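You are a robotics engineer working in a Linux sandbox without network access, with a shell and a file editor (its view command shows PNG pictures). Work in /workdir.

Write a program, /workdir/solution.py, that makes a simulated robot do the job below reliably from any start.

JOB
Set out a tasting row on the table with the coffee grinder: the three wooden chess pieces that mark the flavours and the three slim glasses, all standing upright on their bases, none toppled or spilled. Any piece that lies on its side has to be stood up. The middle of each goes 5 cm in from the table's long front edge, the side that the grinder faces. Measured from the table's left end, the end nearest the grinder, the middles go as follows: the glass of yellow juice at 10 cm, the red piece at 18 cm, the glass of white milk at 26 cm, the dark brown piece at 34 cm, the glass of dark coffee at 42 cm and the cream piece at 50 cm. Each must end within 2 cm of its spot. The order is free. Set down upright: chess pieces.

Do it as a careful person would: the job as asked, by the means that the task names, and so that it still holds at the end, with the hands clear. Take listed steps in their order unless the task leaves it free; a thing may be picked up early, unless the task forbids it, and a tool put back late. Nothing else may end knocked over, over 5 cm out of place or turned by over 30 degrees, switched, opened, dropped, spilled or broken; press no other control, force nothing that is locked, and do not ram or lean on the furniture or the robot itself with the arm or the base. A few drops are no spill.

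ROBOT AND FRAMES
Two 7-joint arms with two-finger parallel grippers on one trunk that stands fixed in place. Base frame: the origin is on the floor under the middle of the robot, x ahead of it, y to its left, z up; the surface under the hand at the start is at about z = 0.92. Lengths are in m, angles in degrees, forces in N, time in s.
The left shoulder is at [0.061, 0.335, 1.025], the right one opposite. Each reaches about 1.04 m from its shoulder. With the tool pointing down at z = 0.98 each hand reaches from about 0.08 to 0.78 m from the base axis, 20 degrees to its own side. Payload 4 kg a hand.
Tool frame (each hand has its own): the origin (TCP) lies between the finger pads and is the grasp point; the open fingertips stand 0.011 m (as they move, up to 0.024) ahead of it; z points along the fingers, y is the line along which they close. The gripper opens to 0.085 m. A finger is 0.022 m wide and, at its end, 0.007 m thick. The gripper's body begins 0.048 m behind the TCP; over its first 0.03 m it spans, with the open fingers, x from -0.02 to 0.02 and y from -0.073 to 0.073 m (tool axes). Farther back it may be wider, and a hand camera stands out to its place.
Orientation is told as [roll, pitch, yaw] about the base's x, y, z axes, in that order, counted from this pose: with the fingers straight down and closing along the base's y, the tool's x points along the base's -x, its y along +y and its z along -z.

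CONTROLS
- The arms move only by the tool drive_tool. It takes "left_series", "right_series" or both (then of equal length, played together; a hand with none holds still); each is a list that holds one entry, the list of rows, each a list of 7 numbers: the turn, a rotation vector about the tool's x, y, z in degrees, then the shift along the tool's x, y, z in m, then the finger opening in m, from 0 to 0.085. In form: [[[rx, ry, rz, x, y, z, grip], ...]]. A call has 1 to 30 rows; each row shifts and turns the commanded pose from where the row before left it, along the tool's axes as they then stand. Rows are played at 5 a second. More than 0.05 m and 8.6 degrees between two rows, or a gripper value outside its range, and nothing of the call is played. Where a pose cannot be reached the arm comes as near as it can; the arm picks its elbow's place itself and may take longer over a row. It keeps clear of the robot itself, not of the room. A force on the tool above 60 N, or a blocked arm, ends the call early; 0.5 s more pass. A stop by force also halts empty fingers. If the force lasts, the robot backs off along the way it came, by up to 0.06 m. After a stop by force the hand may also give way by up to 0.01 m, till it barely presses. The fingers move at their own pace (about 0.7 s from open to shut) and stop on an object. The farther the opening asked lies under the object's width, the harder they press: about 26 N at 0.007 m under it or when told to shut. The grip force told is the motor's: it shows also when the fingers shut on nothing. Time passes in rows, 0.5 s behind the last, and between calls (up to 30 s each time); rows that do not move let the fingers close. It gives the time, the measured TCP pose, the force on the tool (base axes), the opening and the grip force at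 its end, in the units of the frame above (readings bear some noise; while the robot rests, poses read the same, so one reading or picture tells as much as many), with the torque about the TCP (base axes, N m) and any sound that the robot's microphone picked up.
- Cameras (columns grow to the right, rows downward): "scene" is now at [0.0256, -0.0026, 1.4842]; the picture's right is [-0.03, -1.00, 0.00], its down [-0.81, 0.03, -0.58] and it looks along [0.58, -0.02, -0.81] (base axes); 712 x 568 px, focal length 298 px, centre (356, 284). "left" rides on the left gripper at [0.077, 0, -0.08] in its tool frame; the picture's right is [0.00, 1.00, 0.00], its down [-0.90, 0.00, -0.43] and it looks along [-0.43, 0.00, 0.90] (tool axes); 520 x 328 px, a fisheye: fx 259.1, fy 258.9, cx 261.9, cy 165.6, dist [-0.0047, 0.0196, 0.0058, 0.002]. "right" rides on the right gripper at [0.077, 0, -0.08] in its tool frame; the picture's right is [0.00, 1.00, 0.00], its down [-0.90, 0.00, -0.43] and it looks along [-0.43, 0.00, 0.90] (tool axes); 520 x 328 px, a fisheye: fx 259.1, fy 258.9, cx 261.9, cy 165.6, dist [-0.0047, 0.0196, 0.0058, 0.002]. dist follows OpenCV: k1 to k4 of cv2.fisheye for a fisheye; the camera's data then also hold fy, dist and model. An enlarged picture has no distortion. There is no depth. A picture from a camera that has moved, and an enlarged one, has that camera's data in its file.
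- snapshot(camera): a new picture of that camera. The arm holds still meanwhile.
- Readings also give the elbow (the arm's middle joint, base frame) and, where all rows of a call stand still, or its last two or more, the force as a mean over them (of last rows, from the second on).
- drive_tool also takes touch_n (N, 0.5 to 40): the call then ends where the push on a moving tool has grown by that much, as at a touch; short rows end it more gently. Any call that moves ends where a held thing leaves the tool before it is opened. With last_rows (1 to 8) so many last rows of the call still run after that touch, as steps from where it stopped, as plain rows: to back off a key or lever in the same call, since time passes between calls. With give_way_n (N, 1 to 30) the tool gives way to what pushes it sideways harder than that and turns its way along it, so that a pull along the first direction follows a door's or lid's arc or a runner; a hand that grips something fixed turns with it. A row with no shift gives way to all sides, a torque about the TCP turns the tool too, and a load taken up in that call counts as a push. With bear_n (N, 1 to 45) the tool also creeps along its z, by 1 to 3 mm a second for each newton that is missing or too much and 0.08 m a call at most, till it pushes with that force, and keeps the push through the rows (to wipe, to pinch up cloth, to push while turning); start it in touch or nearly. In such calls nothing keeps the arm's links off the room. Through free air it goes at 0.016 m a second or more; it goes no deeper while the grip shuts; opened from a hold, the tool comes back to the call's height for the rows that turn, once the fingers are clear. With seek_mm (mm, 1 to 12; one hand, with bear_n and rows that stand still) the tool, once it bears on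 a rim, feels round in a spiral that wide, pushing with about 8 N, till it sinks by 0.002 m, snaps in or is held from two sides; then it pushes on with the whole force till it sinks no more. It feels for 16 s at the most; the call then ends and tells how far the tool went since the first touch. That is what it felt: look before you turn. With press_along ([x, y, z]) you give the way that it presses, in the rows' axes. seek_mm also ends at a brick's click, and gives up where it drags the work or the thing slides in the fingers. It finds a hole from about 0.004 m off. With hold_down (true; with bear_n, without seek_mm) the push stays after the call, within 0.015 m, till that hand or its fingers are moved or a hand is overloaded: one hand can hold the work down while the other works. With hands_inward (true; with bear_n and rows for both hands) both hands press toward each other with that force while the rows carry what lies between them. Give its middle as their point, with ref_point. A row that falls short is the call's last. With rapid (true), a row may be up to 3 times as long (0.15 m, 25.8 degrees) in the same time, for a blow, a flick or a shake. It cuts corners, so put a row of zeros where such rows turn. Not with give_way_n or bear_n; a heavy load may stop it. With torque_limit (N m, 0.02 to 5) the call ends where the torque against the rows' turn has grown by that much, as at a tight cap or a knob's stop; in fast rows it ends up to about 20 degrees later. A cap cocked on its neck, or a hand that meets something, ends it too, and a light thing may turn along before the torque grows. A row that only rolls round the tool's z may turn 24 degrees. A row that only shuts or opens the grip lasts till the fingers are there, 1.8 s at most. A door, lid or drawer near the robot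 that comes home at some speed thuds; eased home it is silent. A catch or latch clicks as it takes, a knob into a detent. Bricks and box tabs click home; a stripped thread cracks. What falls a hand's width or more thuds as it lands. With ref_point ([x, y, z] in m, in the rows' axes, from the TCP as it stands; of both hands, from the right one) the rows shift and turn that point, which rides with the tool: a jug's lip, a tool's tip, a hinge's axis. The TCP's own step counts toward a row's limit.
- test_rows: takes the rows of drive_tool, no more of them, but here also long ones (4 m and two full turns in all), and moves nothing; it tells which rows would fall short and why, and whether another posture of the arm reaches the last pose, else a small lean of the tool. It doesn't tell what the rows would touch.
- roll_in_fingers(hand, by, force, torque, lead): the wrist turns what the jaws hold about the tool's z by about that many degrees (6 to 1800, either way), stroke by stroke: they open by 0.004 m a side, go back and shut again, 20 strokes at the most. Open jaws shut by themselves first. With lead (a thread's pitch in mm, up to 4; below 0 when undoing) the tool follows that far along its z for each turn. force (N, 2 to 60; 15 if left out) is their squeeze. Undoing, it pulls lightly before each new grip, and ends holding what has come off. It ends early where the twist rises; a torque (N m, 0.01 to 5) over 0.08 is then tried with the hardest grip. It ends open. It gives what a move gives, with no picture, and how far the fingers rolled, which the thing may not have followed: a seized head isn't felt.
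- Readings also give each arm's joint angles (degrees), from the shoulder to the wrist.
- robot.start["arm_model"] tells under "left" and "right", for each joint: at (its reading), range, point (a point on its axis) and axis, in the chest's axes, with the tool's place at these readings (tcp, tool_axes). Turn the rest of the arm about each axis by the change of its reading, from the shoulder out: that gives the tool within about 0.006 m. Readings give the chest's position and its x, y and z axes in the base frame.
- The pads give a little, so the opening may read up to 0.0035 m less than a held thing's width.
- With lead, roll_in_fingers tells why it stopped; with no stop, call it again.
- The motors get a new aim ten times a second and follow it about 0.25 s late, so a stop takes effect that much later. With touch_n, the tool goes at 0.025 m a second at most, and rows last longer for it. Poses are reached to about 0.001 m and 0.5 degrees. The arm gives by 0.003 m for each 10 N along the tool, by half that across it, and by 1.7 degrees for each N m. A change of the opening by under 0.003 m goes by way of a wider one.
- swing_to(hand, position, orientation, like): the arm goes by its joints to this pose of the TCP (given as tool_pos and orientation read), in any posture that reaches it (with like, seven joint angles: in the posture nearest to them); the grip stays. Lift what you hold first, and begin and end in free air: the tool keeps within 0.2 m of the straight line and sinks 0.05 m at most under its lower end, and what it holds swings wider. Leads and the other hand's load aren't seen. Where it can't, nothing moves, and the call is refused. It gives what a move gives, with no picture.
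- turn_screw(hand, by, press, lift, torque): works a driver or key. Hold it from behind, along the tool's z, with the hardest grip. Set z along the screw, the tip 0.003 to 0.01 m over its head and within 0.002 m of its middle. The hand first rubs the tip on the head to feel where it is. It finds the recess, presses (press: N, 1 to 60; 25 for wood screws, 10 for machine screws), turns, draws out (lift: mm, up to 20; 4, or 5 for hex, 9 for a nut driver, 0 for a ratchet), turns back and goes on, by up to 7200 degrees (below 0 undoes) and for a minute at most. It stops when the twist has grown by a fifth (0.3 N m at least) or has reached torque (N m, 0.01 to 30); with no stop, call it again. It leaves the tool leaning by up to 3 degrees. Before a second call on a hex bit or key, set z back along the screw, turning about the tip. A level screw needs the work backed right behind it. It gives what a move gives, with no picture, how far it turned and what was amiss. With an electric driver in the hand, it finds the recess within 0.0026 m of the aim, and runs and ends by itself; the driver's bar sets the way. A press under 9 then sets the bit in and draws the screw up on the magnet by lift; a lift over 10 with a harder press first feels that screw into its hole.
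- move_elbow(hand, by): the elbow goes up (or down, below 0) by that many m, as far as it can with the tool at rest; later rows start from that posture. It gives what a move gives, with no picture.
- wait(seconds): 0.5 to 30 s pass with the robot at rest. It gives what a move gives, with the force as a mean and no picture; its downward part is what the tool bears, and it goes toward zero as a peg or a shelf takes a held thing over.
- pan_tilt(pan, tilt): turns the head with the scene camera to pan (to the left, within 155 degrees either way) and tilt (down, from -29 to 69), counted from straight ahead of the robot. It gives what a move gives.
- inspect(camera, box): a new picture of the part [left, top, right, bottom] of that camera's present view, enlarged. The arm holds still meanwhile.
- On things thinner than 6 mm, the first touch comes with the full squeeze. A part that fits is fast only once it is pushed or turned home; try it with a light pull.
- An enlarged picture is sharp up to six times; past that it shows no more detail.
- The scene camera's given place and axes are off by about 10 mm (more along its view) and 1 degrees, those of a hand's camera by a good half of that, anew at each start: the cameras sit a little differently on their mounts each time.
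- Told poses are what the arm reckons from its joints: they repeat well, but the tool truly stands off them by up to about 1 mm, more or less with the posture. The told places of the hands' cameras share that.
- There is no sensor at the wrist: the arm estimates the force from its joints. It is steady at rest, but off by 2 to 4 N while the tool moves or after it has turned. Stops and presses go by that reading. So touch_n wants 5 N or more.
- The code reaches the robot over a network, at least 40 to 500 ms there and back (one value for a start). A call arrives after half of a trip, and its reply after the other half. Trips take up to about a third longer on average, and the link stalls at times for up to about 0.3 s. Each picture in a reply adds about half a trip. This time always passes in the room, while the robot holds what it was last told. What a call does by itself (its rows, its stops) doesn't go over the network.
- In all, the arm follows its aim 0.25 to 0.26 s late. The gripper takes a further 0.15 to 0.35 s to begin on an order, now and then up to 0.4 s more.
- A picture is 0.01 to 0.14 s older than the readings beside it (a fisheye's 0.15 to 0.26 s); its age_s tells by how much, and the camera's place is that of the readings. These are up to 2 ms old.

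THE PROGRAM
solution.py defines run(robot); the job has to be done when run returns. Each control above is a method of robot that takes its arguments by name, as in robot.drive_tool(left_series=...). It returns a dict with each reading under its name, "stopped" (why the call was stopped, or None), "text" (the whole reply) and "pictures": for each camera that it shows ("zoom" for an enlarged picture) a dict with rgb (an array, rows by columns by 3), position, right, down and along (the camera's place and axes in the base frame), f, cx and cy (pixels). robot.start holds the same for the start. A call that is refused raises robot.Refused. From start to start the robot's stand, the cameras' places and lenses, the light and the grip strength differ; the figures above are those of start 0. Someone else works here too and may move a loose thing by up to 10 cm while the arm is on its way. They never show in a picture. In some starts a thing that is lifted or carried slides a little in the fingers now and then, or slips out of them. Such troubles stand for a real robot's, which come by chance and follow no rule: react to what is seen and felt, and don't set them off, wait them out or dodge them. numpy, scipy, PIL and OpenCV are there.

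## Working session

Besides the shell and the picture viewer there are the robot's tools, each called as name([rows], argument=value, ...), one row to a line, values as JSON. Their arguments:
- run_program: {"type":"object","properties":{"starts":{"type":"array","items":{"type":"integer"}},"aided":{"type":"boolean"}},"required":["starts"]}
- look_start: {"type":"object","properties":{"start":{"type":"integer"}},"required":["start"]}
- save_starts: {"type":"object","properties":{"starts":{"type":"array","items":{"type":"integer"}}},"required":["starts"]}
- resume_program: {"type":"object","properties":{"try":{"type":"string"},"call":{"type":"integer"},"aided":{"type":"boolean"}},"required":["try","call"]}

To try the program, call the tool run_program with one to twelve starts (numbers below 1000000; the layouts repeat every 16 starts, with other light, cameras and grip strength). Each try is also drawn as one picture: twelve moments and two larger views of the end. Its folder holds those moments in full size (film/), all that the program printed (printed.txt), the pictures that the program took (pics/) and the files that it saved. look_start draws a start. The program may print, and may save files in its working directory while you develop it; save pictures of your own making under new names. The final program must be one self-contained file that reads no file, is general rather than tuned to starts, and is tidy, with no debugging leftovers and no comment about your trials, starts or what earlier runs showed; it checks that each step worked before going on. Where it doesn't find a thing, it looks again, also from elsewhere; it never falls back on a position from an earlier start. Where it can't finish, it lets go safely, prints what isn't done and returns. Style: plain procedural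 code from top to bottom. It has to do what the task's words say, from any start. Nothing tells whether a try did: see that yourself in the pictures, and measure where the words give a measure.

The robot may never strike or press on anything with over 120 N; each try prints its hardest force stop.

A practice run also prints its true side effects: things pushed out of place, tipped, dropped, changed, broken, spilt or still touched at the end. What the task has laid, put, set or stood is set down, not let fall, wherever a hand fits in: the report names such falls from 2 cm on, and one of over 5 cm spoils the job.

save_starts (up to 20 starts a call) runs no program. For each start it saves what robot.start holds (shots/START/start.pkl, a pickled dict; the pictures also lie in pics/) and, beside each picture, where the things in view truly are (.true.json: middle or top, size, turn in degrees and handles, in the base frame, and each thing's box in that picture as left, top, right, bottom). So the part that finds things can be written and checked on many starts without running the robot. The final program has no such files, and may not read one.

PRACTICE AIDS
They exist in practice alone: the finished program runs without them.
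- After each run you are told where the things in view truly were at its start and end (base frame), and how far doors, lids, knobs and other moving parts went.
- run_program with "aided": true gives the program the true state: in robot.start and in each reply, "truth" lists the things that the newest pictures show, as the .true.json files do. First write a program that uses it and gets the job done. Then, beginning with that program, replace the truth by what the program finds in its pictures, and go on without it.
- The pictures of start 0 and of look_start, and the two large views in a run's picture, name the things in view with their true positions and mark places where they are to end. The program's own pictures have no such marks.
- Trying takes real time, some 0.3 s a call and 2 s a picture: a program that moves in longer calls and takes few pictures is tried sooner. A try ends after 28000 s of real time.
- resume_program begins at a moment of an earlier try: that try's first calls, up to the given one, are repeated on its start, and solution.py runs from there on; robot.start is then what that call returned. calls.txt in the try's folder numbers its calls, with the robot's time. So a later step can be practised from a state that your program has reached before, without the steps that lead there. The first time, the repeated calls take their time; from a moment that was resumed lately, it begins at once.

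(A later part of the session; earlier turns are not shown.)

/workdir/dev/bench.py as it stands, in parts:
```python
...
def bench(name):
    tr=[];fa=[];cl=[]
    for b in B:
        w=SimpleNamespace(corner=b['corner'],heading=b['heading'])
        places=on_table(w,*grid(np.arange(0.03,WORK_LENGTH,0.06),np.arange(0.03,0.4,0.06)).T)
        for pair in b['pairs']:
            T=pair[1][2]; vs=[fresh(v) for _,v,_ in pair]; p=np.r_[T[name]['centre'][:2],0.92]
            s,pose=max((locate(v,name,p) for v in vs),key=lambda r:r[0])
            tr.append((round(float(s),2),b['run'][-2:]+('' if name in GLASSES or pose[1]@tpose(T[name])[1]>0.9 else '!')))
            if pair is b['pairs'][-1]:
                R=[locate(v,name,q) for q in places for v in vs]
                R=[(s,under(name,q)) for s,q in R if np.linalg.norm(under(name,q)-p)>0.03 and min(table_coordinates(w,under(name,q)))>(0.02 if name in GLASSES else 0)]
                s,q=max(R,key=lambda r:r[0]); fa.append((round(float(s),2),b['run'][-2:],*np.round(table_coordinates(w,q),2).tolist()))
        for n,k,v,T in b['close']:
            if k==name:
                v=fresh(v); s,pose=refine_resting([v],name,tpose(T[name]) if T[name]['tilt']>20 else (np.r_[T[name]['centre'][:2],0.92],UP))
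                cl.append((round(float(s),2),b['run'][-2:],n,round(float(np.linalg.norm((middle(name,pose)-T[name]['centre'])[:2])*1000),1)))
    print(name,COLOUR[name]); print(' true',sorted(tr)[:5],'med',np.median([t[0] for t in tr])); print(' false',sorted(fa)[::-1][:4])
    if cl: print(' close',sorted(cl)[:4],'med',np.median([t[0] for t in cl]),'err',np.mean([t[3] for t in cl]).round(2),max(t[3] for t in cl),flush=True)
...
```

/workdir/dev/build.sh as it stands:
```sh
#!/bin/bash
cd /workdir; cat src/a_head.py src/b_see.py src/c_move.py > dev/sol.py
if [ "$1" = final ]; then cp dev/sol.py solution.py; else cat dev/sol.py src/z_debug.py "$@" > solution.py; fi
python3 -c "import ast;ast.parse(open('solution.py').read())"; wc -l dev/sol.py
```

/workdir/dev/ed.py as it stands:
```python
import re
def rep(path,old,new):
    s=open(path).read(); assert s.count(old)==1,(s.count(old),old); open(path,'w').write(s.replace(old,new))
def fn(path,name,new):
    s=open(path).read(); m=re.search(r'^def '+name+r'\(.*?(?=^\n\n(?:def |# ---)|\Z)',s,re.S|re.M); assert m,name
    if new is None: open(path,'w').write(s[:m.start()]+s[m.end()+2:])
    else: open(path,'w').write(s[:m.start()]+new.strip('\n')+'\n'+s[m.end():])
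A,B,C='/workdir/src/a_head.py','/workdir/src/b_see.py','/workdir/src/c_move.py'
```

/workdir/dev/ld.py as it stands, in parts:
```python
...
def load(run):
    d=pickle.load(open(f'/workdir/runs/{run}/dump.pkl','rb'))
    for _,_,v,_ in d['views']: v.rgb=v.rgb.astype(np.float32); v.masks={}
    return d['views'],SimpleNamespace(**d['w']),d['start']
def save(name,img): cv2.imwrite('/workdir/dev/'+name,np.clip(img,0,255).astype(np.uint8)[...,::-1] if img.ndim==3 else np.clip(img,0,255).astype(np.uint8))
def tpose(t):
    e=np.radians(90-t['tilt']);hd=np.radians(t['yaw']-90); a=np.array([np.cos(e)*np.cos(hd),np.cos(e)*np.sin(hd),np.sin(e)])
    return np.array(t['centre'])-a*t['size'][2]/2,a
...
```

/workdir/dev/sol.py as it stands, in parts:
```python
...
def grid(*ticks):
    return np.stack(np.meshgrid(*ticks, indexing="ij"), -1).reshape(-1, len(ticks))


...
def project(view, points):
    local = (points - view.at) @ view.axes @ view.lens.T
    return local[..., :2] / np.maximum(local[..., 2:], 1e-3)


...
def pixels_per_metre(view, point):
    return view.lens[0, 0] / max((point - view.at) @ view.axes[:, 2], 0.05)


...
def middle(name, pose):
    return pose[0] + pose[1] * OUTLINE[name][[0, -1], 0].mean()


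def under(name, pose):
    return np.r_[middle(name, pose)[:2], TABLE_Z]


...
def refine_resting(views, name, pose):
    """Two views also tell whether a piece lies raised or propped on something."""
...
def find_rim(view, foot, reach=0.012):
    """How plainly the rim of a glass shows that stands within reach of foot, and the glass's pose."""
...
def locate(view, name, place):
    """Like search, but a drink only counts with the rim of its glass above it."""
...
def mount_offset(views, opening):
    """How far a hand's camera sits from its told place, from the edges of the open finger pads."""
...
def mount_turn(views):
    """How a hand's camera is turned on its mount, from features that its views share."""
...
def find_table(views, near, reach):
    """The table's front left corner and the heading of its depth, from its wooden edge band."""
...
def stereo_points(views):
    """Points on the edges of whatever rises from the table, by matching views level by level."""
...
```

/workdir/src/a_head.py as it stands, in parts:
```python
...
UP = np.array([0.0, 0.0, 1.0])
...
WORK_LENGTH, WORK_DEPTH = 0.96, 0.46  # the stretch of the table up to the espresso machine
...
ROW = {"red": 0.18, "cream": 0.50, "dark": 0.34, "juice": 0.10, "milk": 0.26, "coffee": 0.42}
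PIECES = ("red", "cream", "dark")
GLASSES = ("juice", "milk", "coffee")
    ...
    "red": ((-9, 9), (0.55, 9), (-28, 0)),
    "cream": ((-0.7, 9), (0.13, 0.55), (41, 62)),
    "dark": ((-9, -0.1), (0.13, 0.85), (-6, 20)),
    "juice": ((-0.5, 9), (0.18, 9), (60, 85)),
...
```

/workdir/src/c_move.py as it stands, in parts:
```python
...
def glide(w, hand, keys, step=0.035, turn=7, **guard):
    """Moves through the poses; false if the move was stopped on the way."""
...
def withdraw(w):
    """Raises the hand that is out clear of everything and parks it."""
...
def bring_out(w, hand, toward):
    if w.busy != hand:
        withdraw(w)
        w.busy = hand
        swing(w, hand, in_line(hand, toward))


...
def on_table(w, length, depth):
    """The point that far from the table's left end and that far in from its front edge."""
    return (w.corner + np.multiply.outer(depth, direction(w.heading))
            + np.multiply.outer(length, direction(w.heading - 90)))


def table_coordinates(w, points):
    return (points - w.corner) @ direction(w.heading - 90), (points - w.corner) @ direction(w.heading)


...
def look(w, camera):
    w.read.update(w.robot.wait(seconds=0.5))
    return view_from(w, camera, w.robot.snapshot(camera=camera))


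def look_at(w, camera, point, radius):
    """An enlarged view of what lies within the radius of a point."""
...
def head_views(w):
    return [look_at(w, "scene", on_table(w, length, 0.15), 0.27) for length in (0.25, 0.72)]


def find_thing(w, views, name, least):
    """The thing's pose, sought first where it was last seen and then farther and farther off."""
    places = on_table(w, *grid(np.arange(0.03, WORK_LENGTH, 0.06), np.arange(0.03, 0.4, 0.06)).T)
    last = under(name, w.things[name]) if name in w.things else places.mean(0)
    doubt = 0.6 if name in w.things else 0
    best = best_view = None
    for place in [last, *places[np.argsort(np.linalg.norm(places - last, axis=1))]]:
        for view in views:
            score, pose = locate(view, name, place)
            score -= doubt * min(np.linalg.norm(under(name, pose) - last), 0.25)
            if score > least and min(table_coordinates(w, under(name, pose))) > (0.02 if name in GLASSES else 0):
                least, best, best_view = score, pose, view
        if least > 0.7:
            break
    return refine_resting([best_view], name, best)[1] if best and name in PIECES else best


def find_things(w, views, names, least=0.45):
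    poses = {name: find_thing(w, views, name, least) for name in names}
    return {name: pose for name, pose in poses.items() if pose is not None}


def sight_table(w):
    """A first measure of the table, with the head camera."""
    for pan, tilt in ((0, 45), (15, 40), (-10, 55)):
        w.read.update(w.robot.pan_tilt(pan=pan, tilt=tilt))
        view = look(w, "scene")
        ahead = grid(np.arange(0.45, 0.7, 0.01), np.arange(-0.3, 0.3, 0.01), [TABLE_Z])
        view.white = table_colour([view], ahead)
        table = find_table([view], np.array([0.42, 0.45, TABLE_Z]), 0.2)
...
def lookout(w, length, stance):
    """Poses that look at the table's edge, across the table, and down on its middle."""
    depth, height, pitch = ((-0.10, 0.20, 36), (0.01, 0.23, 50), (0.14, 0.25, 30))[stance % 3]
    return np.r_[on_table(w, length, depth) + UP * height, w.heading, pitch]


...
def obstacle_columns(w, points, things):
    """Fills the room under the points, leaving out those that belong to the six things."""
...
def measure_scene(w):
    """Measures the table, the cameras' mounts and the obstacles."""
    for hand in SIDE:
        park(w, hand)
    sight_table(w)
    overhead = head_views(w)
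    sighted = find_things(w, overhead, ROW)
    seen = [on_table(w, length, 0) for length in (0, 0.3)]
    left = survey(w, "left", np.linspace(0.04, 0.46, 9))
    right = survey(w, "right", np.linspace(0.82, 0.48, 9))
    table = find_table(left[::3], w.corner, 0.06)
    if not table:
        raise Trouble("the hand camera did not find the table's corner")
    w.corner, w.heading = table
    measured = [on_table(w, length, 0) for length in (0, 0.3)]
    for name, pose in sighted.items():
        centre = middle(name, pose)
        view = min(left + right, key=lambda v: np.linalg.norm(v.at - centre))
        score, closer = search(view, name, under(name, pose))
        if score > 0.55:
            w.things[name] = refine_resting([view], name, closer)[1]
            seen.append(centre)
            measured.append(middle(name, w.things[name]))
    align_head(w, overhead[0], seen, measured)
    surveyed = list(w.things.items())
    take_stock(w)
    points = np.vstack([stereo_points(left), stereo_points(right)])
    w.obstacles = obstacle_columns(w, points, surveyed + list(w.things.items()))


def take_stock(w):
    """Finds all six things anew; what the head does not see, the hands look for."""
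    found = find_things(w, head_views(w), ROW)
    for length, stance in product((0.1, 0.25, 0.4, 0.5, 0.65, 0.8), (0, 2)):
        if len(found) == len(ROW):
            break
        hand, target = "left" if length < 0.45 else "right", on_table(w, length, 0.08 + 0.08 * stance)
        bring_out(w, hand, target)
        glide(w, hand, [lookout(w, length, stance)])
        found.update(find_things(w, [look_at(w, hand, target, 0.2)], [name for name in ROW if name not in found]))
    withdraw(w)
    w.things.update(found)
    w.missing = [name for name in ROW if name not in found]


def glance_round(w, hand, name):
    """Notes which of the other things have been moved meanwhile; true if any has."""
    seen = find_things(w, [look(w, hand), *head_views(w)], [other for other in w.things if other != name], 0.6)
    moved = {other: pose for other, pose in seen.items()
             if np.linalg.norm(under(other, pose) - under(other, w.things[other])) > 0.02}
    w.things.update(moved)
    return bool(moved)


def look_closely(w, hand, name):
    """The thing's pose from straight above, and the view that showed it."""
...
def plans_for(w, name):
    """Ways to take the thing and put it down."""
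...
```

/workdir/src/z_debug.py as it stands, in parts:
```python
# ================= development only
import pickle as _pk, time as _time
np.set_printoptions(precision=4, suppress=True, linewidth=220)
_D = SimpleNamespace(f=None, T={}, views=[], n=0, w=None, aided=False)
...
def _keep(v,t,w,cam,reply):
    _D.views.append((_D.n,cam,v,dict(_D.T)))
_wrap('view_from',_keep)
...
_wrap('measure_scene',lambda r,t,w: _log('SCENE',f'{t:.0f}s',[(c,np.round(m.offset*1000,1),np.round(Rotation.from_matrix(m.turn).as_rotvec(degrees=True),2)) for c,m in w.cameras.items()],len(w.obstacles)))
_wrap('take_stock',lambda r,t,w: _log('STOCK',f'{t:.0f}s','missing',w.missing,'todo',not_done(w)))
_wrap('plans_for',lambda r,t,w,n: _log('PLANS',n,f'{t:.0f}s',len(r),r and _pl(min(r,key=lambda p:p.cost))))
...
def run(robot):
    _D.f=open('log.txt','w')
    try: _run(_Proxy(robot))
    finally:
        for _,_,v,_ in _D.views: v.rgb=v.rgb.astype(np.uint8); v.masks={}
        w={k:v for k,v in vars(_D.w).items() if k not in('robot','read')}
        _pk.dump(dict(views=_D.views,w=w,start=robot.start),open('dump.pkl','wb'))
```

```bash
cd /workdir/dev && cat > e23.py <<'E'
from ed import *
rep(A,'"cream": ((-0.7, 9), (0.13, 0.55), (41, 62))','"cream": ((-0.7, 9), (0.13, 0.55), (41, 78))')
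rep(A,'"dark": ((-9, -0.1), (0.13, 0.85), (-6, 20))','"dark": ((-9, -0.1), (0.105, 0.75), (-12, 21))')
fn(C,'find_thing','''
def plausible(w, view, name, pose):
    """A thing has to be on the table, and a drink in the picture is no chess piece."""
    centre = middle(name, pose)
    if name in GLASSES:
        return min(table_coordinates(w, centre)) > 0.015
    drinks = np.reshape([middle(glass, w.things[glass]) for glass in GLASSES if glass in w.things], (-1, 3))
    apart = np.linalg.norm(project(view, drinks) - project(view, centre), axis=1) / pixels_per_metre(view, centre)
    return min(table_coordinates(w, centre)) > 0 and all(apart > 0.022)


def find_thing(w, views, name, least):
    """The thing's pose, sought first where it was last seen and then farther and farther off."""
    places = on_table(w, *grid(np.arange(0.03, WORK_LENGTH, 0.06), np.arange(0.03, 0.4, 0.06)).T)
    last = under(name, w.things[name]) if name in w.things else places.mean(0)
    doubt = 0.6 if name in w.things else 0
    best = best_view = None
    for place in [last, *places[np.argsort(np.linalg.norm(places - last, axis=1))]]:
        for view in views:
            score, pose = locate(view, name, place)
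            score -= doubt * min(np.linalg.norm(under(name, pose) - last), 0.25)
            if score > least and plausible(w, view, name, pose):
                least, best, best_view = score, pose, view
        if least > 0.7:
            break
    return refine_resting([best_view], name, best)[1] if best and name in PIECES else best
''')
fn(C,'find_things','''
def find_things(w, views, names, least=0.45):
    """Notes the poses of the things that the views show, and gives the names of the others."""
    unseen = []
    for name in sorted(names, key=lambda name: name in PIECES):
        pose = find_thing(w, views, name, least)
        if pose:
            w.things[name] = pose
        else:
            unseen.append(name)
    return unseen
''')
rep(C,"    sighted = find_things(w, overhead, ROW)\n","    find_things(w, overhead, ROW)\n")
rep(C,'''    for name, pose in sighted.items():
''','''    sighted, w.things = w.things, {}
    for name, pose in sighted.items():
''')
fn(C,'take_stock','''
def take_stock(w):
    """Finds all six things anew; what the head does not see, the hands look for."""
    w.missing = find_things(w, head_views(w), ROW)
    for length, stance in product((0.1, 0.25, 0.4, 0.5, 0.65, 0.8), (0, 2)):
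        if not w.missing:
            break
        hand, target = "left" if length < 0.45 else "right", on_table(w, length, 0.08 + 0.08 * stance)
        bring_out(w, hand, target)
        glide(w, hand, [lookout(w, length, stance)])
        w.missing = find_things(w, [look_at(w, hand, target, 0.2)], w.missing)
    withdraw(w)
''')
fn(C,'glance_round','''
def glance_round(w, hand, name):
    """Notes which of the other things have been moved meanwhile; true if any has."""
    before = {other: pose for other, pose in w.things.items() if other != name}
    find_things(w, [look(w, hand), *head_views(w)], before, 0.6)
    unmoved = {other: pose for other, pose in before.items()
               if np.linalg.norm(under(other, pose) - under(other, w.things[other])) < 0.02}
    w.things.update(unmoved)
    return len(unmoved) < len(before)
''')
E
python3 e23.py; ./build.sh; python3 - <<'E'
s=open('bench.py').read()
s=s.replace("R=[locate(v,name,q) for q in places for v in vs]","w.things={g:(np.r_[T[g]['centre'][:2],0.92],UP) for g in GLASSES}; R=[r for q in places for v in vs for r in [locate(v,name,q)] if plausible(w,v,name,r[1])]")
s=s.replace("under(name,q)-p)>0.03","under(name,q)-p)>0.05")
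open('bench.py','w').write(s)
E
export OMP_NUM_THREADS=1 OPENBLAS_NUM_THREADS=1
(for n in cream red juice; do timeout 560 python3 bench.py $n -; done > b1.txt 2>&1 ) &
(for n in dark milk coffee; do timeout 560 python3 bench.py $n -; done > b2.txt 2>&1 ); wait; cat b1.txt b2.txt
```

```text
1239 dev/sol.py
cream ((-0.7, 9), (0.13, 0.55), (41, 78))
 true [(0.78, '27'), (0.78, '29'), (0.78, '32'), (0.78, '32'), (0.78, 't7')] med 0.81
 false [(0.51, '22', 0.1, 0.36), (0.48, '26', 0.04, 0.21), (0.45, '48', 0.06, 0.06), (0.44, '27', 0.1, 0.36)]
 close [(0.0, '32', 239, 0.0), (0.0, '32', 253, 0.0), (0.0, '32', 267, 0.0), (0.0, '32', 281, 0.0)] med 0.89 err 0.67 2.1
red ((-9, 9), (0.55, 9), (-28, 0))
 true [(0.82, '23'), (0.83, '20'), (0.83, '21'), (0.83, '25'), (0.83, '27')] med 0.85
 false [(0.39, '34', 0.15, 0.1), (0.38, '44', 0.16, 0.1), (0.38, '40', 0.16, 0.1), (0.36, '42', 0.16, 0.1)]
 close [(0.58, 't5', 151, 11.1), (0.61, 't5', 148, 8.4), (0.82, '39', 98, 0.7), (0.83, '32', 103, 1.5)] med 0.91 err 1.78 11.1
juice ((-0.5, 9), (0.18, 9), (60, 85))
 true [(0.81, '30'), (0.81, '31'), (0.82, '29'), (0.82, '40'), (0.83, '40')] med 0.86
 false [(0.2, '37', 0.5, 0.05), (0.12, '34', 0.07, 0.1), (0.09, 't5', 0.08, 0.1), (0.09, '44', 0.07, 0.1)]
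dark ((-9, -0.1), (0.105, 0.75), (-12, 21))
 true [(0.68, '23'), (0.69, '39'), (0.7, '35'), (0.72, '22'), (0.72, 't1')] med 0.795
 false [(0.43, '28', 0.41, 0.25), (0.42, '27', 0.42, 0.24), (0.41, '26', 0.98, 0.31), (0.39, '29', 0.98, 0.3)]
 close [(0.66, '39', 207, 1.2), (0.73, '42', 213, 1.9), (0.73, 't5', 234, 1.9), (0.76, '32', 213, 1.3)] med 0.82 err 1.18 2.7
milk ((0.2, 1.2), (0.04, 0.13), (28, 80))
 true [(0.74, '40'), (0.75, '32'), (0.75, '37'), (0.76, '32'), (0.76, '42')] med 0.79
 false [(0.36, '37', 0.77, 0.18), (0.31, '40', 0.99, 0.15), (0.3, '44', 1.0, 0.16), (0.3, '22', 0.21, 0.4)]
coffee ((-9, -0.2), (0.04, 0.7), (-70, 8))
 true [(0.55, '35'), (0.57, '32'), (0.57, 't1'), (0.58, '39'), (0.59, '32')] med 0.77
 false [(0.49, '20', 0.72, 0.13), (0.46, '27', 0.72, 0.13), (0.45, 't1', 0.73, 0.13), (0.45, '43', 0.72, 0.13)]
```

run_program(starts=[44,49,50,51,52,53,54,55,56,57,58,59], aided=true)

```text
start 44: the simulator could not run this start; take another

start 49: the simulator could not run this start; take another

start 50: the program ran to its end; ended at 632 s after 302 calls; force stops 0; side effects: none; picture: runs/014_start50/film.png
truly, at the start (base frame, m): chess queen middle [0.677, 0.242, 0.928], turned -110.0 degrees; machine table top [0.58, 0.0, 0.92], turned -90.0 degrees; chess bishop middle [0.608, -0.416, 0.931], turned 2.0 degrees; chess bishop middle [0.606, -0.116, 0.928], turned -180.0 degrees; aroma glass middle [0.63, 0.35, 0.969], turned -90.0 degrees; aroma glass middle [0.69, 0.09, 0.969], turned -90.0 degrees; aroma glass middle [0.7, 0.0, 0.969], turned -90.0 degrees; black-handled portafilter middle [0.55, -0.21, 0.941], turned -90.0 degrees; tamping mat middle [0.56, -0.27, 0.923], turned -90.0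 degrees; wood-handled portafilter middle [0.55, -0.325, 0.941], turned -90.0 degrees
truly, at the end (base frame, m): chess queen middle [0.489, 0.254, 0.947], turned 160.0 degrees; machine table top [0.58, 0.0, 0.92], turned -90.0 degrees; chess bishop middle [0.49, 0.095, 0.945], turned 64.0 degrees; chess bishop middle [0.49, -0.065, 0.945], turned 100.0 degrees; aroma glass middle [0.491, 0.335, 0.969], turned -89.0 degrees; aroma glass middle [0.491, 0.176, 0.969], turned -90.0 degrees; aroma glass middle [0.491, 0.014, 0.969], turned -60.0 degrees; espresso machine power switch middle [0.547, -0.56, 1.281], turned to 50.0 degrees (shut 0.0, open 50.0); wood-handled portafilter middle [0.55, -0.325, 0.941], turned -90.0 degrees
truly, parts that move: espresso machine power switch turns from 0 (shut) to 50 (open) degrees: 50 at the start, 50 to 50 on the way, 50 at the end; grinder power switch turns from 0 (shut) to 50 (open) degrees: 50 at the start, 50 to 50 on the way, 50 at the end; grind key slides from 0 (shut) to 2 (open) mm: -0 at the start, -0 to -0 on the way, -0 at the end
The tasting row is set out.

start 51: the simulator could not run this start; take another

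start 52: the simulator could not run this start; take another

start 53: the program ran to its end; ended at 602 s after 303 calls; force stops 0; side effects: none; picture: runs/014_start53/film.png
truly, at the start (base frame, m): chess queen middle [0.677, 0.242, 0.928], turned -110.0 degrees; machine table top [0.58, 0.0, 0.92], turned -90.0 degrees; chess bishop middle [0.608, -0.416, 0.931], turned 2.0 degrees; chess bishop middle [0.606, -0.116, 0.928], turned -180.0 degrees; aroma glass middle [0.63, 0.35, 0.969], turned -90.0 degrees; aroma glass middle [0.69, 0.09, 0.969], turned -90.0 degrees; aroma glass middle [0.7, 0.0, 0.969], turned -90.0 degrees; black-handled portafilter middle [0.55, -0.21, 0.941], turned -90.0 degrees; tamping mat middle [0.56, -0.27, 0.923], turned -90.0 degrees; wood-handled portafilter middle [0.55, -0.325, 0.941], turned -90.0 degrees
truly, at the end (base frame, m): chess queen middle [0.492, 0.254, 0.947], turned 155.0 degrees; machine table top [0.58, 0.0, 0.92], turned -90.0 degrees; chess bishop middle [0.489, 0.095, 0.945], turned 62.0 degrees; chess bishop middle [0.493, -0.065, 0.945], turned 100.0 degrees; aroma glass middle [0.493, 0.333, 0.969], turned -90.0 degrees; aroma glass middle [0.492, 0.174, 0.969], turned -75.0 degrees; aroma glass middle [0.491, 0.014, 0.969], turned -75.0 degrees; wood-handled portafilter middle [0.55, -0.325, 0.941], turned -90.0 degrees
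truly, parts that move: grinder power switch turns from 0 (shut) to 50 (open) degrees: 50 at the start, 50 to 50 on the way, 50 at the end; grind key slides from 0 (shut) to 2 (open) mm: -0 at the start, -0 to -0 on the way, -0 at the end
The tasting row is set out.

start 54: the program ran to its end; ended at 576 s after 258 calls; force stops 0; side effects: none; picture: runs/014_start54/film.png
truly, at the start (base frame, m): chess queen middle [0.627, 0.292, 0.928], turned -110.0 degrees; machine table top [0.53, 0.05, 0.92], turned -90.0 degrees; chess bishop middle [0.558, -0.366, 0.931], turned 2.0 degrees; chess bishop middle [0.556, -0.066, 0.928], turned -180.0 degrees; aroma glass middle [0.58, 0.4, 0.969], turned -90.0 degrees; aroma glass middle [0.64, 0.14, 0.969], turned -90.0 degrees; aroma glass middle [0.65, 0.05, 0.969], turned -90.0 degrees; black-handled portafilter middle [0.5, -0.16, 0.941], turned -90.0 degrees; tamping mat middle [0.51, -0.22, 0.923], turned -90.0 degrees; wood-handled portafilter middle [0.5, -0.275, 0.941], turned -90.0 degrees; grind key middle [0.797, 0.08, 1.155], slid to -0.0 (shut 0.0, open 0.002); grinder catch tray middle [0.792, 0.08, 0.927], turned -90.0 degrees
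truly, at the end (base frame, m): chess queen middle [0.439, 0.301, 0.947], turned 167.0 degrees; machine table top [0.53, 0.05, 0.92], turned -90.0 degrees; chess bishop middle [0.438, 0.141, 0.945], turned 93.0 degrees; chess bishop middle [0.438, -0.015, 0.945], turned 112.0 degrees; aroma glass middle [0.44, 0.381, 0.969], turned -90.0 degrees; aroma glass middle [0.441, 0.222, 0.969], turned -75.0 degrees; aroma glass middle [0.441, 0.062, 0.969], turned -45.0 degrees; espresso machine power switch middle [0.497, -0.51, 1.281], turned to 50.0 degrees (shut 0.0, open 50.0); wood-handled portafilter middle [0.5, -0.275, 0.941], turned -90.0 degrees; tamping mat middle [0.51, -0.22, 0.923], turned -90.0 degrees
truly, parts that move: grind key slides from 0 (shut) to 2 (open) mm: -0 at the start, -0 to -0 on the way, -0 at the end; espresso machine power switch turns from 0 (shut) to 50 (open) degrees: 50 at the start, 50 to 50 on the way, 50 at the end; grinder power switch turns from 0 (shut) to 50 (open) degrees: 50 at the start, 50 to 50 on the way, 50 at the end
The tasting row is set out.

start 55: the simulator could not run this start; take another

start 56: the program ran to its end; ended at 605 s after 302 calls; force stops 0; side effects: none; picture: runs/014_start56/film.png
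truly, at the start (base frame, m): chess queen middle [0.677, 0.242, 0.928], turned -110.0 degrees; machine table top [0.58, 0.0, 0.92], turned -90.0 degrees; chess bishop middle [0.608, -0.416, 0.931], turned 2.0 degrees; chess bishop middle [0.606, -0.116, 0.928], turned -180.0 degrees; aroma glass middle [0.63, 0.35, 0.969], turned -90.0 degrees; aroma glass middle [0.69, 0.09, 0.969], turned -90.0 degrees; aroma glass middle [0.7, 0.0, 0.969], turned -90.0 degrees; black-handled portafilter middle [0.55, -0.21, 0.941], turned -90.0 degrees; tamping mat middle [0.56, -0.27, 0.923], turned -90.0 degrees; wood-handled portafilter middle [0.55, -0.325, 0.941], turned -90.0 degrees
truly, at the end (base frame, m): chess queen middle [0.49, 0.254, 0.947], turned 155.0 degrees; machine table top [0.58, 0.0, 0.92], turned -90.0 degrees; chess bishop middle [0.489, 0.094, 0.945], turned 63.0 degrees; chess bishop middle [0.489, -0.065, 0.945], turned 102.0 degrees; aroma glass middle [0.491, 0.334, 0.969], turned -90.0 degrees; aroma glass middle [0.489, 0.174, 0.969], turned -75.0 degrees; aroma glass middle [0.489, 0.014, 0.969], turned -105.0 degrees; espresso machine power switch middle [0.547, -0.56, 1.281], turned to 50.0 degrees (shut 0.0, open 50.0); wood-handled portafilter middle [0.55, -0.325, 0.941], turned -90.0 degrees
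truly, parts that move: espresso machine power switch turns from 0 (shut) to 50 (open) degrees: 50 at the start, 50 to 50 on the way, 50 at the end; grinder power switch turns from 0 (shut) to 50 (open) degrees: 50 at the start, 50 to 50 on the way, 50 at the end; grind key slides from 0 (shut) to 2 (open) mm: -0 at the start, -0 to -0 on the way, -0 at the end
The tasting row is set out.

start 57: the simulator could not run this start; take another

start 58: the simulator could not run this start; take another

start 59: the program ran to its end; ended at 616 s after 257 calls; force stops 0; side effects: none; picture: runs/014_start59/film.png
truly, at the start (base frame, m): chess queen middle [0.627, 0.242, 0.928], turned -110.0 degrees; machine table top [0.53, 0.0, 0.92], turned -90.0 degrees; chess bishop middle [0.558, -0.416, 0.931], turned 2.0 degrees; chess bishop middle [0.556, -0.116, 0.928], turned -180.0 degrees; aroma glass middle [0.58, 0.35, 0.969], turned -90.0 degrees; aroma glass middle [0.64, 0.09, 0.969], turned -90.0 degrees; aroma glass middle [0.65, 0.0, 0.969], turned -90.0 degrees; black-handled portafilter middle [0.5, -0.21, 0.941], turned -90.0 degrees; tamping mat middle [0.51, -0.27, 0.923], turned -90.0 degrees; wood-handled portafilter middle [0.5, -0.325, 0.941], turned -90.0 degrees; knock box middle [0.75, 0.23, 0.967], turned -90.0 degrees; grind key middle [0.797, 0.03, 1.155], slid to -0.0 (shut 0.0, open 0.002)
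truly, at the end (base frame, m): chess queen middle [0.44, 0.255, 0.947], turned 152.0 degrees; machine table top [0.53, 0.0, 0.92], turned -90.0 degrees; chess bishop middle [0.439, 0.094, 0.945], turned 76.0 degrees; chess bishop middle [0.44, -0.065, 0.945], turned 100.0 degrees; aroma glass middle [0.442, 0.333, 0.969], turned -89.0 degrees; aroma glass middle [0.443, 0.176, 0.969], turned -15.0 degrees; aroma glass middle [0.44, 0.014, 0.969], turned -149.0 degrees; wood-handled portafilter middle [0.5, -0.325, 0.941], turned -90.0 degrees; tamping mat middle [0.51, -0.27, 0.923], turned -90.0 degrees; black-handled portafilter middle [0.5, -0.21, 0.941], turned -90.0 degrees
truly, parts that move: grind key slides from 0 (shut) to 2 (open) mm: -0 at the start, -0 to -0 on the way, -0 at the end; espresso machine power switch turns from 0 (shut) to 50 (open) degrees: 50 at the start, 50 to 50 on the way, 50 at the end; grinder power switch turns from 0 (shut) to 50 (open) degrees: 50 at the start, 50 to 50 on the way, 50 at the end
The tasting row is set out.
```

```bash
cd /workdir; ls runs | tail -22; for s in 014_start44 014_start49 014_start51 012_start36; do ls -la runs/$s 2>&1 | head; done; free -m; cat /sys/fs/cgroup/memory.max /sys/fs/cgroup/memory.peak /sys/fs/cgroup/memory.events 2>/dev/null; df -h /workdir /tmp; du -sh runs; ls -la runs/014_start50
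```

```text
012_start36
012_start37
012_start38
012_start39
012_start40
012_start41
012_start42
013_start43
013_start44
013_start48
014_start44
014_start49
014_start50
014_start51
014_start52
014_start53
014_start54
014_start55
014_start56
014_start57
014_start58
014_start59
total 92
drwxr-xr-x  4 agent agent  4096 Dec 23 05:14 .
drwxr-xr-x 61 agent agent  4096 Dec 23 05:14 ..
drwxr-xr-x  2 agent agent  4096 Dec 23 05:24 .link
-rw-r--r--  1 agent agent 12457 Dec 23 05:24 log.txt
drwxr-xr-x  2 agent agent  4096 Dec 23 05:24 pics
-rw-r--r--  1 agent agent     0 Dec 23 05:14 printed.txt
-rw-r--r--  1 agent agent 60249 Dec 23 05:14 solution.py
total 100
drwxr-xr-x  4 agent agent  4096 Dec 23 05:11 .
drwxr-xr-x 61 agent agent  4096 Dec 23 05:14 ..
drwxr-xr-x  2 agent agent 12288 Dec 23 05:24 .link
-rw-r--r--  1 agent agent 16200 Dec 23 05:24 log.txt
drwxr-xr-x  2 agent agent  4096 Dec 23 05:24 pics
-rw-r--r--  1 agent agent     0 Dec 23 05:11 printed.txt
-rw-r--r--  1 agent agent 60249 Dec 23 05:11 solution.py
total 100
drwxr-xr-x  4 agent agent  4096 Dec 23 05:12 .
drwxr-xr-x 61 agent agent  4096 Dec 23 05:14 ..
drwxr-xr-x  2 agent agent 12288 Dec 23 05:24 .link
-rw-r--r--  1 agent agent 16297 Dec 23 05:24 log.txt
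drwxr-xr-x  2 agent agent  4096 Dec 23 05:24 pics
-rw-r--r--  1 agent agent     0 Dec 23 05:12 printed.txt
-rw-r--r--  1 agent agent 60249 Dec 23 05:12 solution.py
total 124
drwxr-xr-x  4 agent agent  4096 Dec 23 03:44 .
drwxr-xr-x 61 agent agent  4096 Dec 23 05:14 ..
drwxr-xr-x  2 agent agent 12288 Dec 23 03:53 .link
-rw-r--r--  1 agent agent 33531 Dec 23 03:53 log.txt
drwxr-xr-x  2 agent agent  4096 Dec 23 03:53 pics
-rw-r--r--  1 agent agent     0 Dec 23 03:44 printed.txt
-rw-r--r--  1 agent agent 58810 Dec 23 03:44 solution.py
               total        used        free      shared  buff/cache   available
Mem:            3984         367        3219          13         627        3617
Swap:              0           0           0
Filesystem      Size  Used Avail Use% Mounted on
/dev/vda        252G  5.7G   76G   7% /
/dev/vda        252G  5.7G   76G   7% /
3.7G	runs
total 88220
drwxr-xr-x  4 agent agent     4096 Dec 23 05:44 .
drwxr-xr-x 61 agent agent     4096 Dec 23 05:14 ..
-rw-r--r--  1 agent agent     6157 Jan  1  1970 calls.txt
-rw-r--r--  1 agent agent 88893630 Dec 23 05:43 dump.pkl
drwxr-xr-x  2 agent agent     4096 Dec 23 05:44 film
-rw-r--r--  1 agent agent  1274869 Jan  1  1970 film.png
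-rw-r--r--  1 agent agent    68010 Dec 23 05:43 log.txt
drwxr-xr-x  2 agent agent     4096 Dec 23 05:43 pics
-rw-r--r--  1 agent agent       28 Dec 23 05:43 printed.txt
-rw-r--r--  1 agent agent    60249 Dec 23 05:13 solution.py
```

```bash
cd /workdir && (dmesg 2>&1 | grep -i -E "oom|killed" | tail -4); for s in 44 49 51 52 55 57 58; do stat -c '%y' runs/014_start$s/log.txt | cut -c12-19; tail -1 runs/014_start$s/log.txt | cut -c1-100; done
python3 - <<'E'
s=open('src/z_debug.py').read()
s=s.replace("    _D.views.append((_D.n,cam,v,dict(_D.T)))","""    with open(f'v{len(_D.views)}.npy','wb') as f: np.save(f,v.rgb.astype(np.uint8))
    if w.obstacles is not None:
        for i,(n,c,u,T) in enumerate(_D.views): _D.views[i]=(n,c,SimpleNamespace(**{**vars(u),'rgb':None,'masks':{}}),T)
    _D.views.append((_D.n,cam,v,dict(_D.T)))""")
s=s.replace("for _,_,v,_ in _D.views: v.rgb=v.rgb.astype(np.uint8); v.masks={}","""import os
        for i,(_,_,v,_) in enumerate(_D.views): v.rgb=np.load(f'v{i}.npy'); v.masks={}; os.remove(f'v{i}.npy')""")
s=s.replace("'missing',w.missing,","'rss',_res.getrusage(_res.RUSAGE_SELF).ru_maxrss//1024,'missing',w.missing,").replace("import pickle as _pk, time as _time","import pickle as _pk, time as _time, resource as _res")
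open('src/z_debug.py','w').write(s)
E
dev/build.sh; cd dev; cat > mem.py <<'E'
from ld import *
import tracemalloc,time
views,w,start=load('014_start50')
L=[v for n,c,v,T in views if c=='left'][:9]; T=views[0][3]
def m(label,f):
    tracemalloc.start(); t=time.time(); r=f(); print(label,tracemalloc.get_traced_memory()[1]>>20,'MB',round(time.time()-t,1),'s'); tracemalloc.stop(); return r
m('offset',lambda:mount_offset(L,0.085)); m('turn',lambda:mount_turn(L)); m('table',lambda:find_table(L[::3],w.corner,0.06)); m('stereo',lambda:stereo_points(L))
m('cols',lambda:obstacle_columns(w,w.points,[])); m('rim',lambda:find_rim(L[0],w.corner,0.03))
w.things={n:(tpose(T[n]) if n in PIECES else (np.r_[T[n]['centre'][:2],0.92],UP)) for n in ROW}
m('plans',lambda:plans_for(w,'red'))
E
python3 mem.py
```

```text
05:24:26
  # 100 inspect {'camera': 'left', 'box': [182, 54, 333, 204]}
05:24:20
   rim 0.30 [0.6485 0.0008 0.92  ]
05:24:20
   fit red 1 0.91 [0.4366 0.3043 0.947 ] hd 0 rise 90 err [-2.4 -0.7  0. ] tilt 0
05:24:25
  # 138 inspect {'camera': 'right', 'box': [192, 60, 332, 200]}
05:34:44
   fit red 1 0.91 [0.4412 0.253  0.947 ] hd 0 rise 90 err [ 0.2 -1.   0. ] tilt 0
05:24:43
CHOSEN red 1s {'cost': np.float64(0.9968428215460285), 'hand': 'left', 'opening': 0.042, 'grasp': ar
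05:34:44
   route 0.0 31 top 0.98 mid [ 0.5384 -0.0816  0.9796 40.2107 27.495 ]
1239 dev/sol.py
offset 72 MB 0.7 s
turn 2 MB 1.5 s
table 11 MB 0.7 s
stereo 41 MB 22.4 s
cols 21 MB 0.8 s
rim 75 MB 0.3 s
plans 3 MB 2.2 s
```

run_program(starts=[44,49,51,52,55,57], aided=true)

```text
start 44: the program ran to its end; ended at 579 s after 302 calls; force stops 0; side effects: none; picture: runs/015_start44/film.png
truly, at the start (base frame, m): chess queen middle [0.677, 0.242, 0.928], turned -110.0 degrees; machine table top [0.58, 0.0, 0.92], turned -90.0 degrees; chess bishop middle [0.608, -0.416, 0.931], turned 2.0 degrees; chess bishop middle [0.606, -0.116, 0.928], turned -180.0 degrees; aroma glass middle [0.63, 0.35, 0.969], turned -90.0 degrees; aroma glass middle [0.69, 0.09, 0.969], turned -90.0 degrees; aroma glass middle [0.7, 0.0, 0.969], turned -90.0 degrees; black-handled portafilter middle [0.55, -0.21, 0.941], turned -90.0 degrees; tamping mat middle [0.56, -0.27, 0.923], turned -90.0 degrees; wood-handled portafilter middle [0.55, -0.325, 0.941], turned -90.0 degrees
truly, at the end (base frame, m): chess queen middle [0.49, 0.254, 0.947], turned 152.0 degrees; machine table top [0.58, 0.0, 0.92], turned -90.0 degrees; chess bishop middle [0.49, 0.095, 0.945], turned 81.0 degrees; chess bishop middle [0.489, -0.064, 0.945], turned 95.0 degrees; aroma glass middle [0.491, 0.335, 0.969], turned -90.0 degrees; aroma glass middle [0.491, 0.174, 0.969], turned -75.0 degrees; aroma glass middle [0.492, 0.014, 0.969], turned -60.0 degrees; wood-handled portafilter middle [0.55, -0.325, 0.941], turned -90.0 degrees
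truly, parts that move: grinder power switch turns from 0 (shut) to 50 (open) degrees: 50 at the start, 50 to 50 on the way, 50 at the end; grind key slides from 0 (shut) to 2 (open) mm: -0 at the start, -0 to -0 on the way, -0 at the end
The tasting row is set out.

start 49: the program ran to its end; ended at 521 s after 258 calls; force stops 0; side effects: none; picture: runs/015_start49/film.png
truly, at the start (base frame, m): chess queen middle [0.627, 0.242, 0.928], turned -110.0 degrees; machine table top [0.53, 0.0, 0.92], turned -90.0 degrees; chess bishop middle [0.558, -0.416, 0.931], turned 2.0 degrees; chess bishop middle [0.556, -0.116, 0.928], turned -180.0 degrees; aroma glass middle [0.58, 0.35, 0.969], turned -90.0 degrees; aroma glass middle [0.64, 0.09, 0.969], turned -90.0 degrees; aroma glass middle [0.65, 0.0, 0.969], turned -90.0 degrees; black-handled portafilter middle [0.5, -0.21, 0.941], turned -90.0 degrees; tamping mat middle [0.51, -0.27, 0.923], turned -90.0 degrees; wood-handled portafilter middle [0.5, -0.325, 0.941], turned -90.0 degrees; knock box middle [0.75, 0.23, 0.967], turned -90.0 degrees
truly, at the end (base frame, m): chess queen middle [0.439, 0.256, 0.947], turned 152.0 degrees; machine table top [0.53, 0.0, 0.92], turned -90.0 degrees; chess bishop middle [0.439, 0.095, 0.945], turned 85.0 degrees; chess bishop middle [0.438, -0.065, 0.945], turned 103.0 degrees; aroma glass middle [0.442, 0.335, 0.969], turned -90.0 degrees; aroma glass middle [0.443, 0.174, 0.969], turned -15.0 degrees; aroma glass middle [0.441, 0.015, 0.969], turned -150.0 degrees; wood-handled portafilter middle [0.5, -0.325, 0.941], turned -90.0 degrees; tamping mat middle [0.51, -0.27, 0.923], turned -90.0 degrees; black-handled portafilter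 middle [0.5, -0.21, 0.941], turned -90.0 degrees
truly, parts that move: grinder power switch turns from 0 (shut) to 50 (open) degrees: 50 at the start, 50 to 50 on the way, 50 at the end; grind key slides from 0 (shut) to 2 (open) mm: -0 at the start, -0 to -0 on the way, -0 at the end
The tasting row is set out.

start 51: the program ran to its end; ended at 542 s after 259 calls; force stops 0; side effects: none; picture: runs/015_start51/film.png
truly, at the start (base frame, m): chess queen middle [0.627, 0.292, 0.928], turned -110.0 degrees; machine table top [0.53, 0.05, 0.92], turned -90.0 degrees; chess bishop middle [0.558, -0.366, 0.931], turned 2.0 degrees; chess bishop middle [0.556, -0.066, 0.928], turned -180.0 degrees; aroma glass middle [0.58, 0.4, 0.969], turned -90.0 degrees; aroma glass middle [0.64, 0.14, 0.969], turned -90.0 degrees; aroma glass middle [0.65, 0.05, 0.969], turned -90.0 degrees; black-handled portafilter middle [0.5, -0.16, 0.941], turned -90.0 degrees; tamping mat middle [0.51, -0.22, 0.923], turned -90.0 degrees; wood-handled portafilter middle [0.5, -0.275, 0.941], turned -90.0 degrees; grinder power switch middle [0.776, 0.08, 1.208], turned to 50.0 degrees (shut 0.0, open 50.0); grind key middle [0.797, 0.08, 1.155], slid to -0.0 (shut 0.0, open 0.002); knock box middle [0.75, 0.28, 0.967], turned -90.0 degrees; grinder catch tray middle [0.792, 0.08, 0.927], turned -90.0 degrees
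truly, at the end (base frame, m): chess queen middle [0.439, 0.304, 0.947], turned 165.0 degrees; machine table top [0.53, 0.05, 0.92], turned -90.0 degrees; chess bishop middle [0.439, 0.145, 0.945], turned 94.0 degrees; chess bishop middle [0.441, -0.015, 0.945], turned 116.0 degrees; aroma glass middle [0.439, 0.383, 0.969], turned -90.0 degrees; aroma glass middle [0.439, 0.224, 0.969], turned -15.0 degrees; aroma glass middle [0.44, 0.065, 0.969], turned -61.0 degrees; wood-handled portafilter middle [0.5, -0.275, 0.941], turned -90.0 degrees; tamping mat middle [0.51, -0.22, 0.923], turned -90.0 degrees
truly, parts that move: grinder power switch turns from 0 (shut) to 50 (open) degrees: 50 at the start, 50 to 50 on the way, 50 at the end; grind key slides from 0 (shut) to 2 (open) mm: -0 at the start, -0 to -0 on the way, -0 at the end
The tasting row is set out.

start 52: the program ran to its end; ended at 518 s after 258 calls; force stops 0; side effects: none; picture: runs/015_start52/film.png
truly, at the start (base frame, m): chess queen middle [0.627, 0.242, 0.928], turned -110.0 degrees; machine table top [0.53, 0.0, 0.92], turned -90.0 degrees; chess bishop middle [0.558, -0.416, 0.931], turned 2.0 degrees; chess bishop middle [0.556, -0.116, 0.928], turned -180.0 degrees; aroma glass middle [0.58, 0.35, 0.969], turned -90.0 degrees; aroma glass middle [0.64, 0.09, 0.969], turned -90.0 degrees; aroma glass middle [0.65, 0.0, 0.969], turned -90.0 degrees; black-handled portafilter middle [0.5, -0.21, 0.941], turned -90.0 degrees; tamping mat middle [0.51, -0.27, 0.923], turned -90.0 degrees; wood-handled portafilter middle [0.5, -0.325, 0.941], turned -90.0 degrees; grinder power switch middle [0.775, 0.03, 1.208], turned to 50.0 degrees (shut 0.0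, open 50.0)
truly, at the end (base frame, m): chess queen middle [0.439, 0.251, 0.947], turned 154.0 degrees; machine table top [0.53, 0.0, 0.92], turned -90.0 degrees; chess bishop middle [0.437, 0.093, 0.945], turned 74.0 degrees; chess bishop middle [0.438, -0.067, 0.945], turned 102.0 degrees; aroma glass middle [0.442, 0.334, 0.969], turned -96.0 degrees; aroma glass middle [0.441, 0.172, 0.969], turned -11.0 degrees; aroma glass middle [0.438, 0.012, 0.969], turned -150.0 degrees; wood-handled portafilter middle [0.5, -0.325, 0.941], turned -90.0 degrees; tamping mat middle [0.51, -0.27, 0.923], turned -90.0 degrees; black-handled portafilter middle [0.5, -0.21, 0.941], turned -90.0 degrees
truly, parts that move: grinder power switch turns from 0 (shut) to 50 (open) degrees: 50 at the start, 50 to 50 on the way, 50 at the end; espresso machine power switch turns from 0 (shut) to 50 (open) degrees: 50 at the start, 50 to 50 on the way, 50 at the end; grind key slides from 0 (shut) to 2 (open) mm: -0 at the start, -0 to -0 on the way, -0 at the end
The tasting row is set out.

start 55: the program ran to its end; ended at 589 s after 258 calls; force stops 0; side effects: none; picture: runs/015_start55/film.png
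truly, at the start (base frame, m): chess queen middle [0.627, 0.242, 0.928], turned -110.0 degrees; machine table top [0.53, 0.0, 0.92], turned -90.0 degrees; chess bishop middle [0.558, -0.416, 0.931], turned 2.0 degrees; chess bishop middle [0.556, -0.116, 0.928], turned -180.0 degrees; aroma glass middle [0.58, 0.35, 0.969], turned -90.0 degrees; aroma glass middle [0.64, 0.09, 0.969], turned -90.0 degrees; aroma glass middle [0.65, 0.0, 0.969], turned -90.0 degrees; black-handled portafilter middle [0.5, -0.21, 0.941], turned -90.0 degrees; tamping mat middle [0.51, -0.27, 0.923], turned -90.0 degrees; wood-handled portafilter middle [0.5, -0.325, 0.941], turned -90.0 degrees; knock box middle [0.75, 0.23, 0.967], turned -90.0 degrees; grind key middle [0.797, 0.03, 1.155], slid to -0.0 (shut 0.0, open 0.002)
truly, at the end (base frame, m): chess queen middle [0.441, 0.255, 0.947], turned 155.0 degrees; machine table top [0.53, 0.0, 0.92], turned -90.0 degrees; chess bishop middle [0.442, 0.095, 0.945], turned 88.0 degrees; chess bishop middle [0.443, -0.065, 0.945], turned 97.0 degrees; aroma glass middle [0.442, 0.335, 0.969], turned -90.0 degrees; aroma glass middle [0.443, 0.174, 0.969], turned -14.0 degrees; aroma glass middle [0.443, 0.016, 0.969], turned -60.0 degrees; wood-handled portafilter middle [0.5, -0.325, 0.941], turned -90.0 degrees; tamping mat middle [0.51, -0.27, 0.923], turned -90.0 degrees; black-handled portafilter middle [0.5, -0.21, 0.941], turned -90.0 degrees
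truly, parts that move: grind key slides from 0 (shut) to 2 (open) mm: -0 at the start, -0 to -0 on the way, -0 at the end; grinder power switch turns from 0 (shut) to 50 (open) degrees: 50 at the start, 50 to 50 on the way, 50 at the end
The tasting row is set out.

start 57: the program ran to its end; ended at 531 s after 257 calls; force stops 0; side effects: none; picture: runs/015_start57/film.png
truly, at the start (base frame, m): chess queen middle [0.627, 0.242, 0.928], turned -110.0 degrees; machine table top [0.53, 0.0, 0.92], turned -90.0 degrees; chess bishop middle [0.558, -0.416, 0.931], turned 2.0 degrees; chess bishop middle [0.556, -0.116, 0.928], turned -180.0 degrees; aroma glass middle [0.58, 0.35, 0.969], turned -90.0 degrees; aroma glass middle [0.64, 0.09, 0.969], turned -90.0 degrees; aroma glass middle [0.65, 0.0, 0.969], turned -90.0 degrees; black-handled portafilter middle [0.5, -0.21, 0.941], turned -90.0 degrees; tamping mat middle [0.51, -0.27, 0.923], turned -90.0 degrees; wood-handled portafilter middle [0.5, -0.325, 0.941], turned -90.0 degrees; knock box middle [0.75, 0.23, 0.967], turned -90.0 degrees; grind key middle [0.797, 0.03, 1.155], slid to -0.0 (shut 0.0, open 0.002)
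truly, at the end (base frame, m): chess queen middle [0.44, 0.255, 0.947], turned 154.0 degrees; machine table top [0.53, 0.0, 0.92], turned -90.0 degrees; chess bishop middle [0.439, 0.095, 0.945], turned 78.0 degrees; chess bishop middle [0.439, -0.066, 0.945], turned 97.0 degrees; aroma glass middle [0.439, 0.334, 0.969], turned -90.0 degrees; aroma glass middle [0.44, 0.174, 0.969], turned -15.0 degrees; aroma glass middle [0.441, 0.013, 0.969], turned -147.0 degrees; espresso machine power switch middle [0.497, -0.56, 1.281], turned to 50.0 degrees (shut 0.0, open 50.0); wood-handled portafilter middle [0.5, -0.325, 0.941], turned -90.0 degrees; tamping mat middle [0.51, -0.27, 0.923], turned -90.0 degrees; black-handled portafilter middle [0.5, -0.21, 0.941], turned -90.0 degrees
truly, parts that move: grind key slides from 0 (shut) to 2 (open) mm: -0 at the start, -0 to -0 on the way, -0 at the end; espresso machine power switch turns from 0 (shut) to 50 (open) degrees: 50 at the start, 50 to 50 on the way, 50 at the end; grinder power switch turns from 0 (shut) to 50 (open) degrees: 50 at the start, 50 to 50 on the way, 50 at the end
The tasting row is set out.
```

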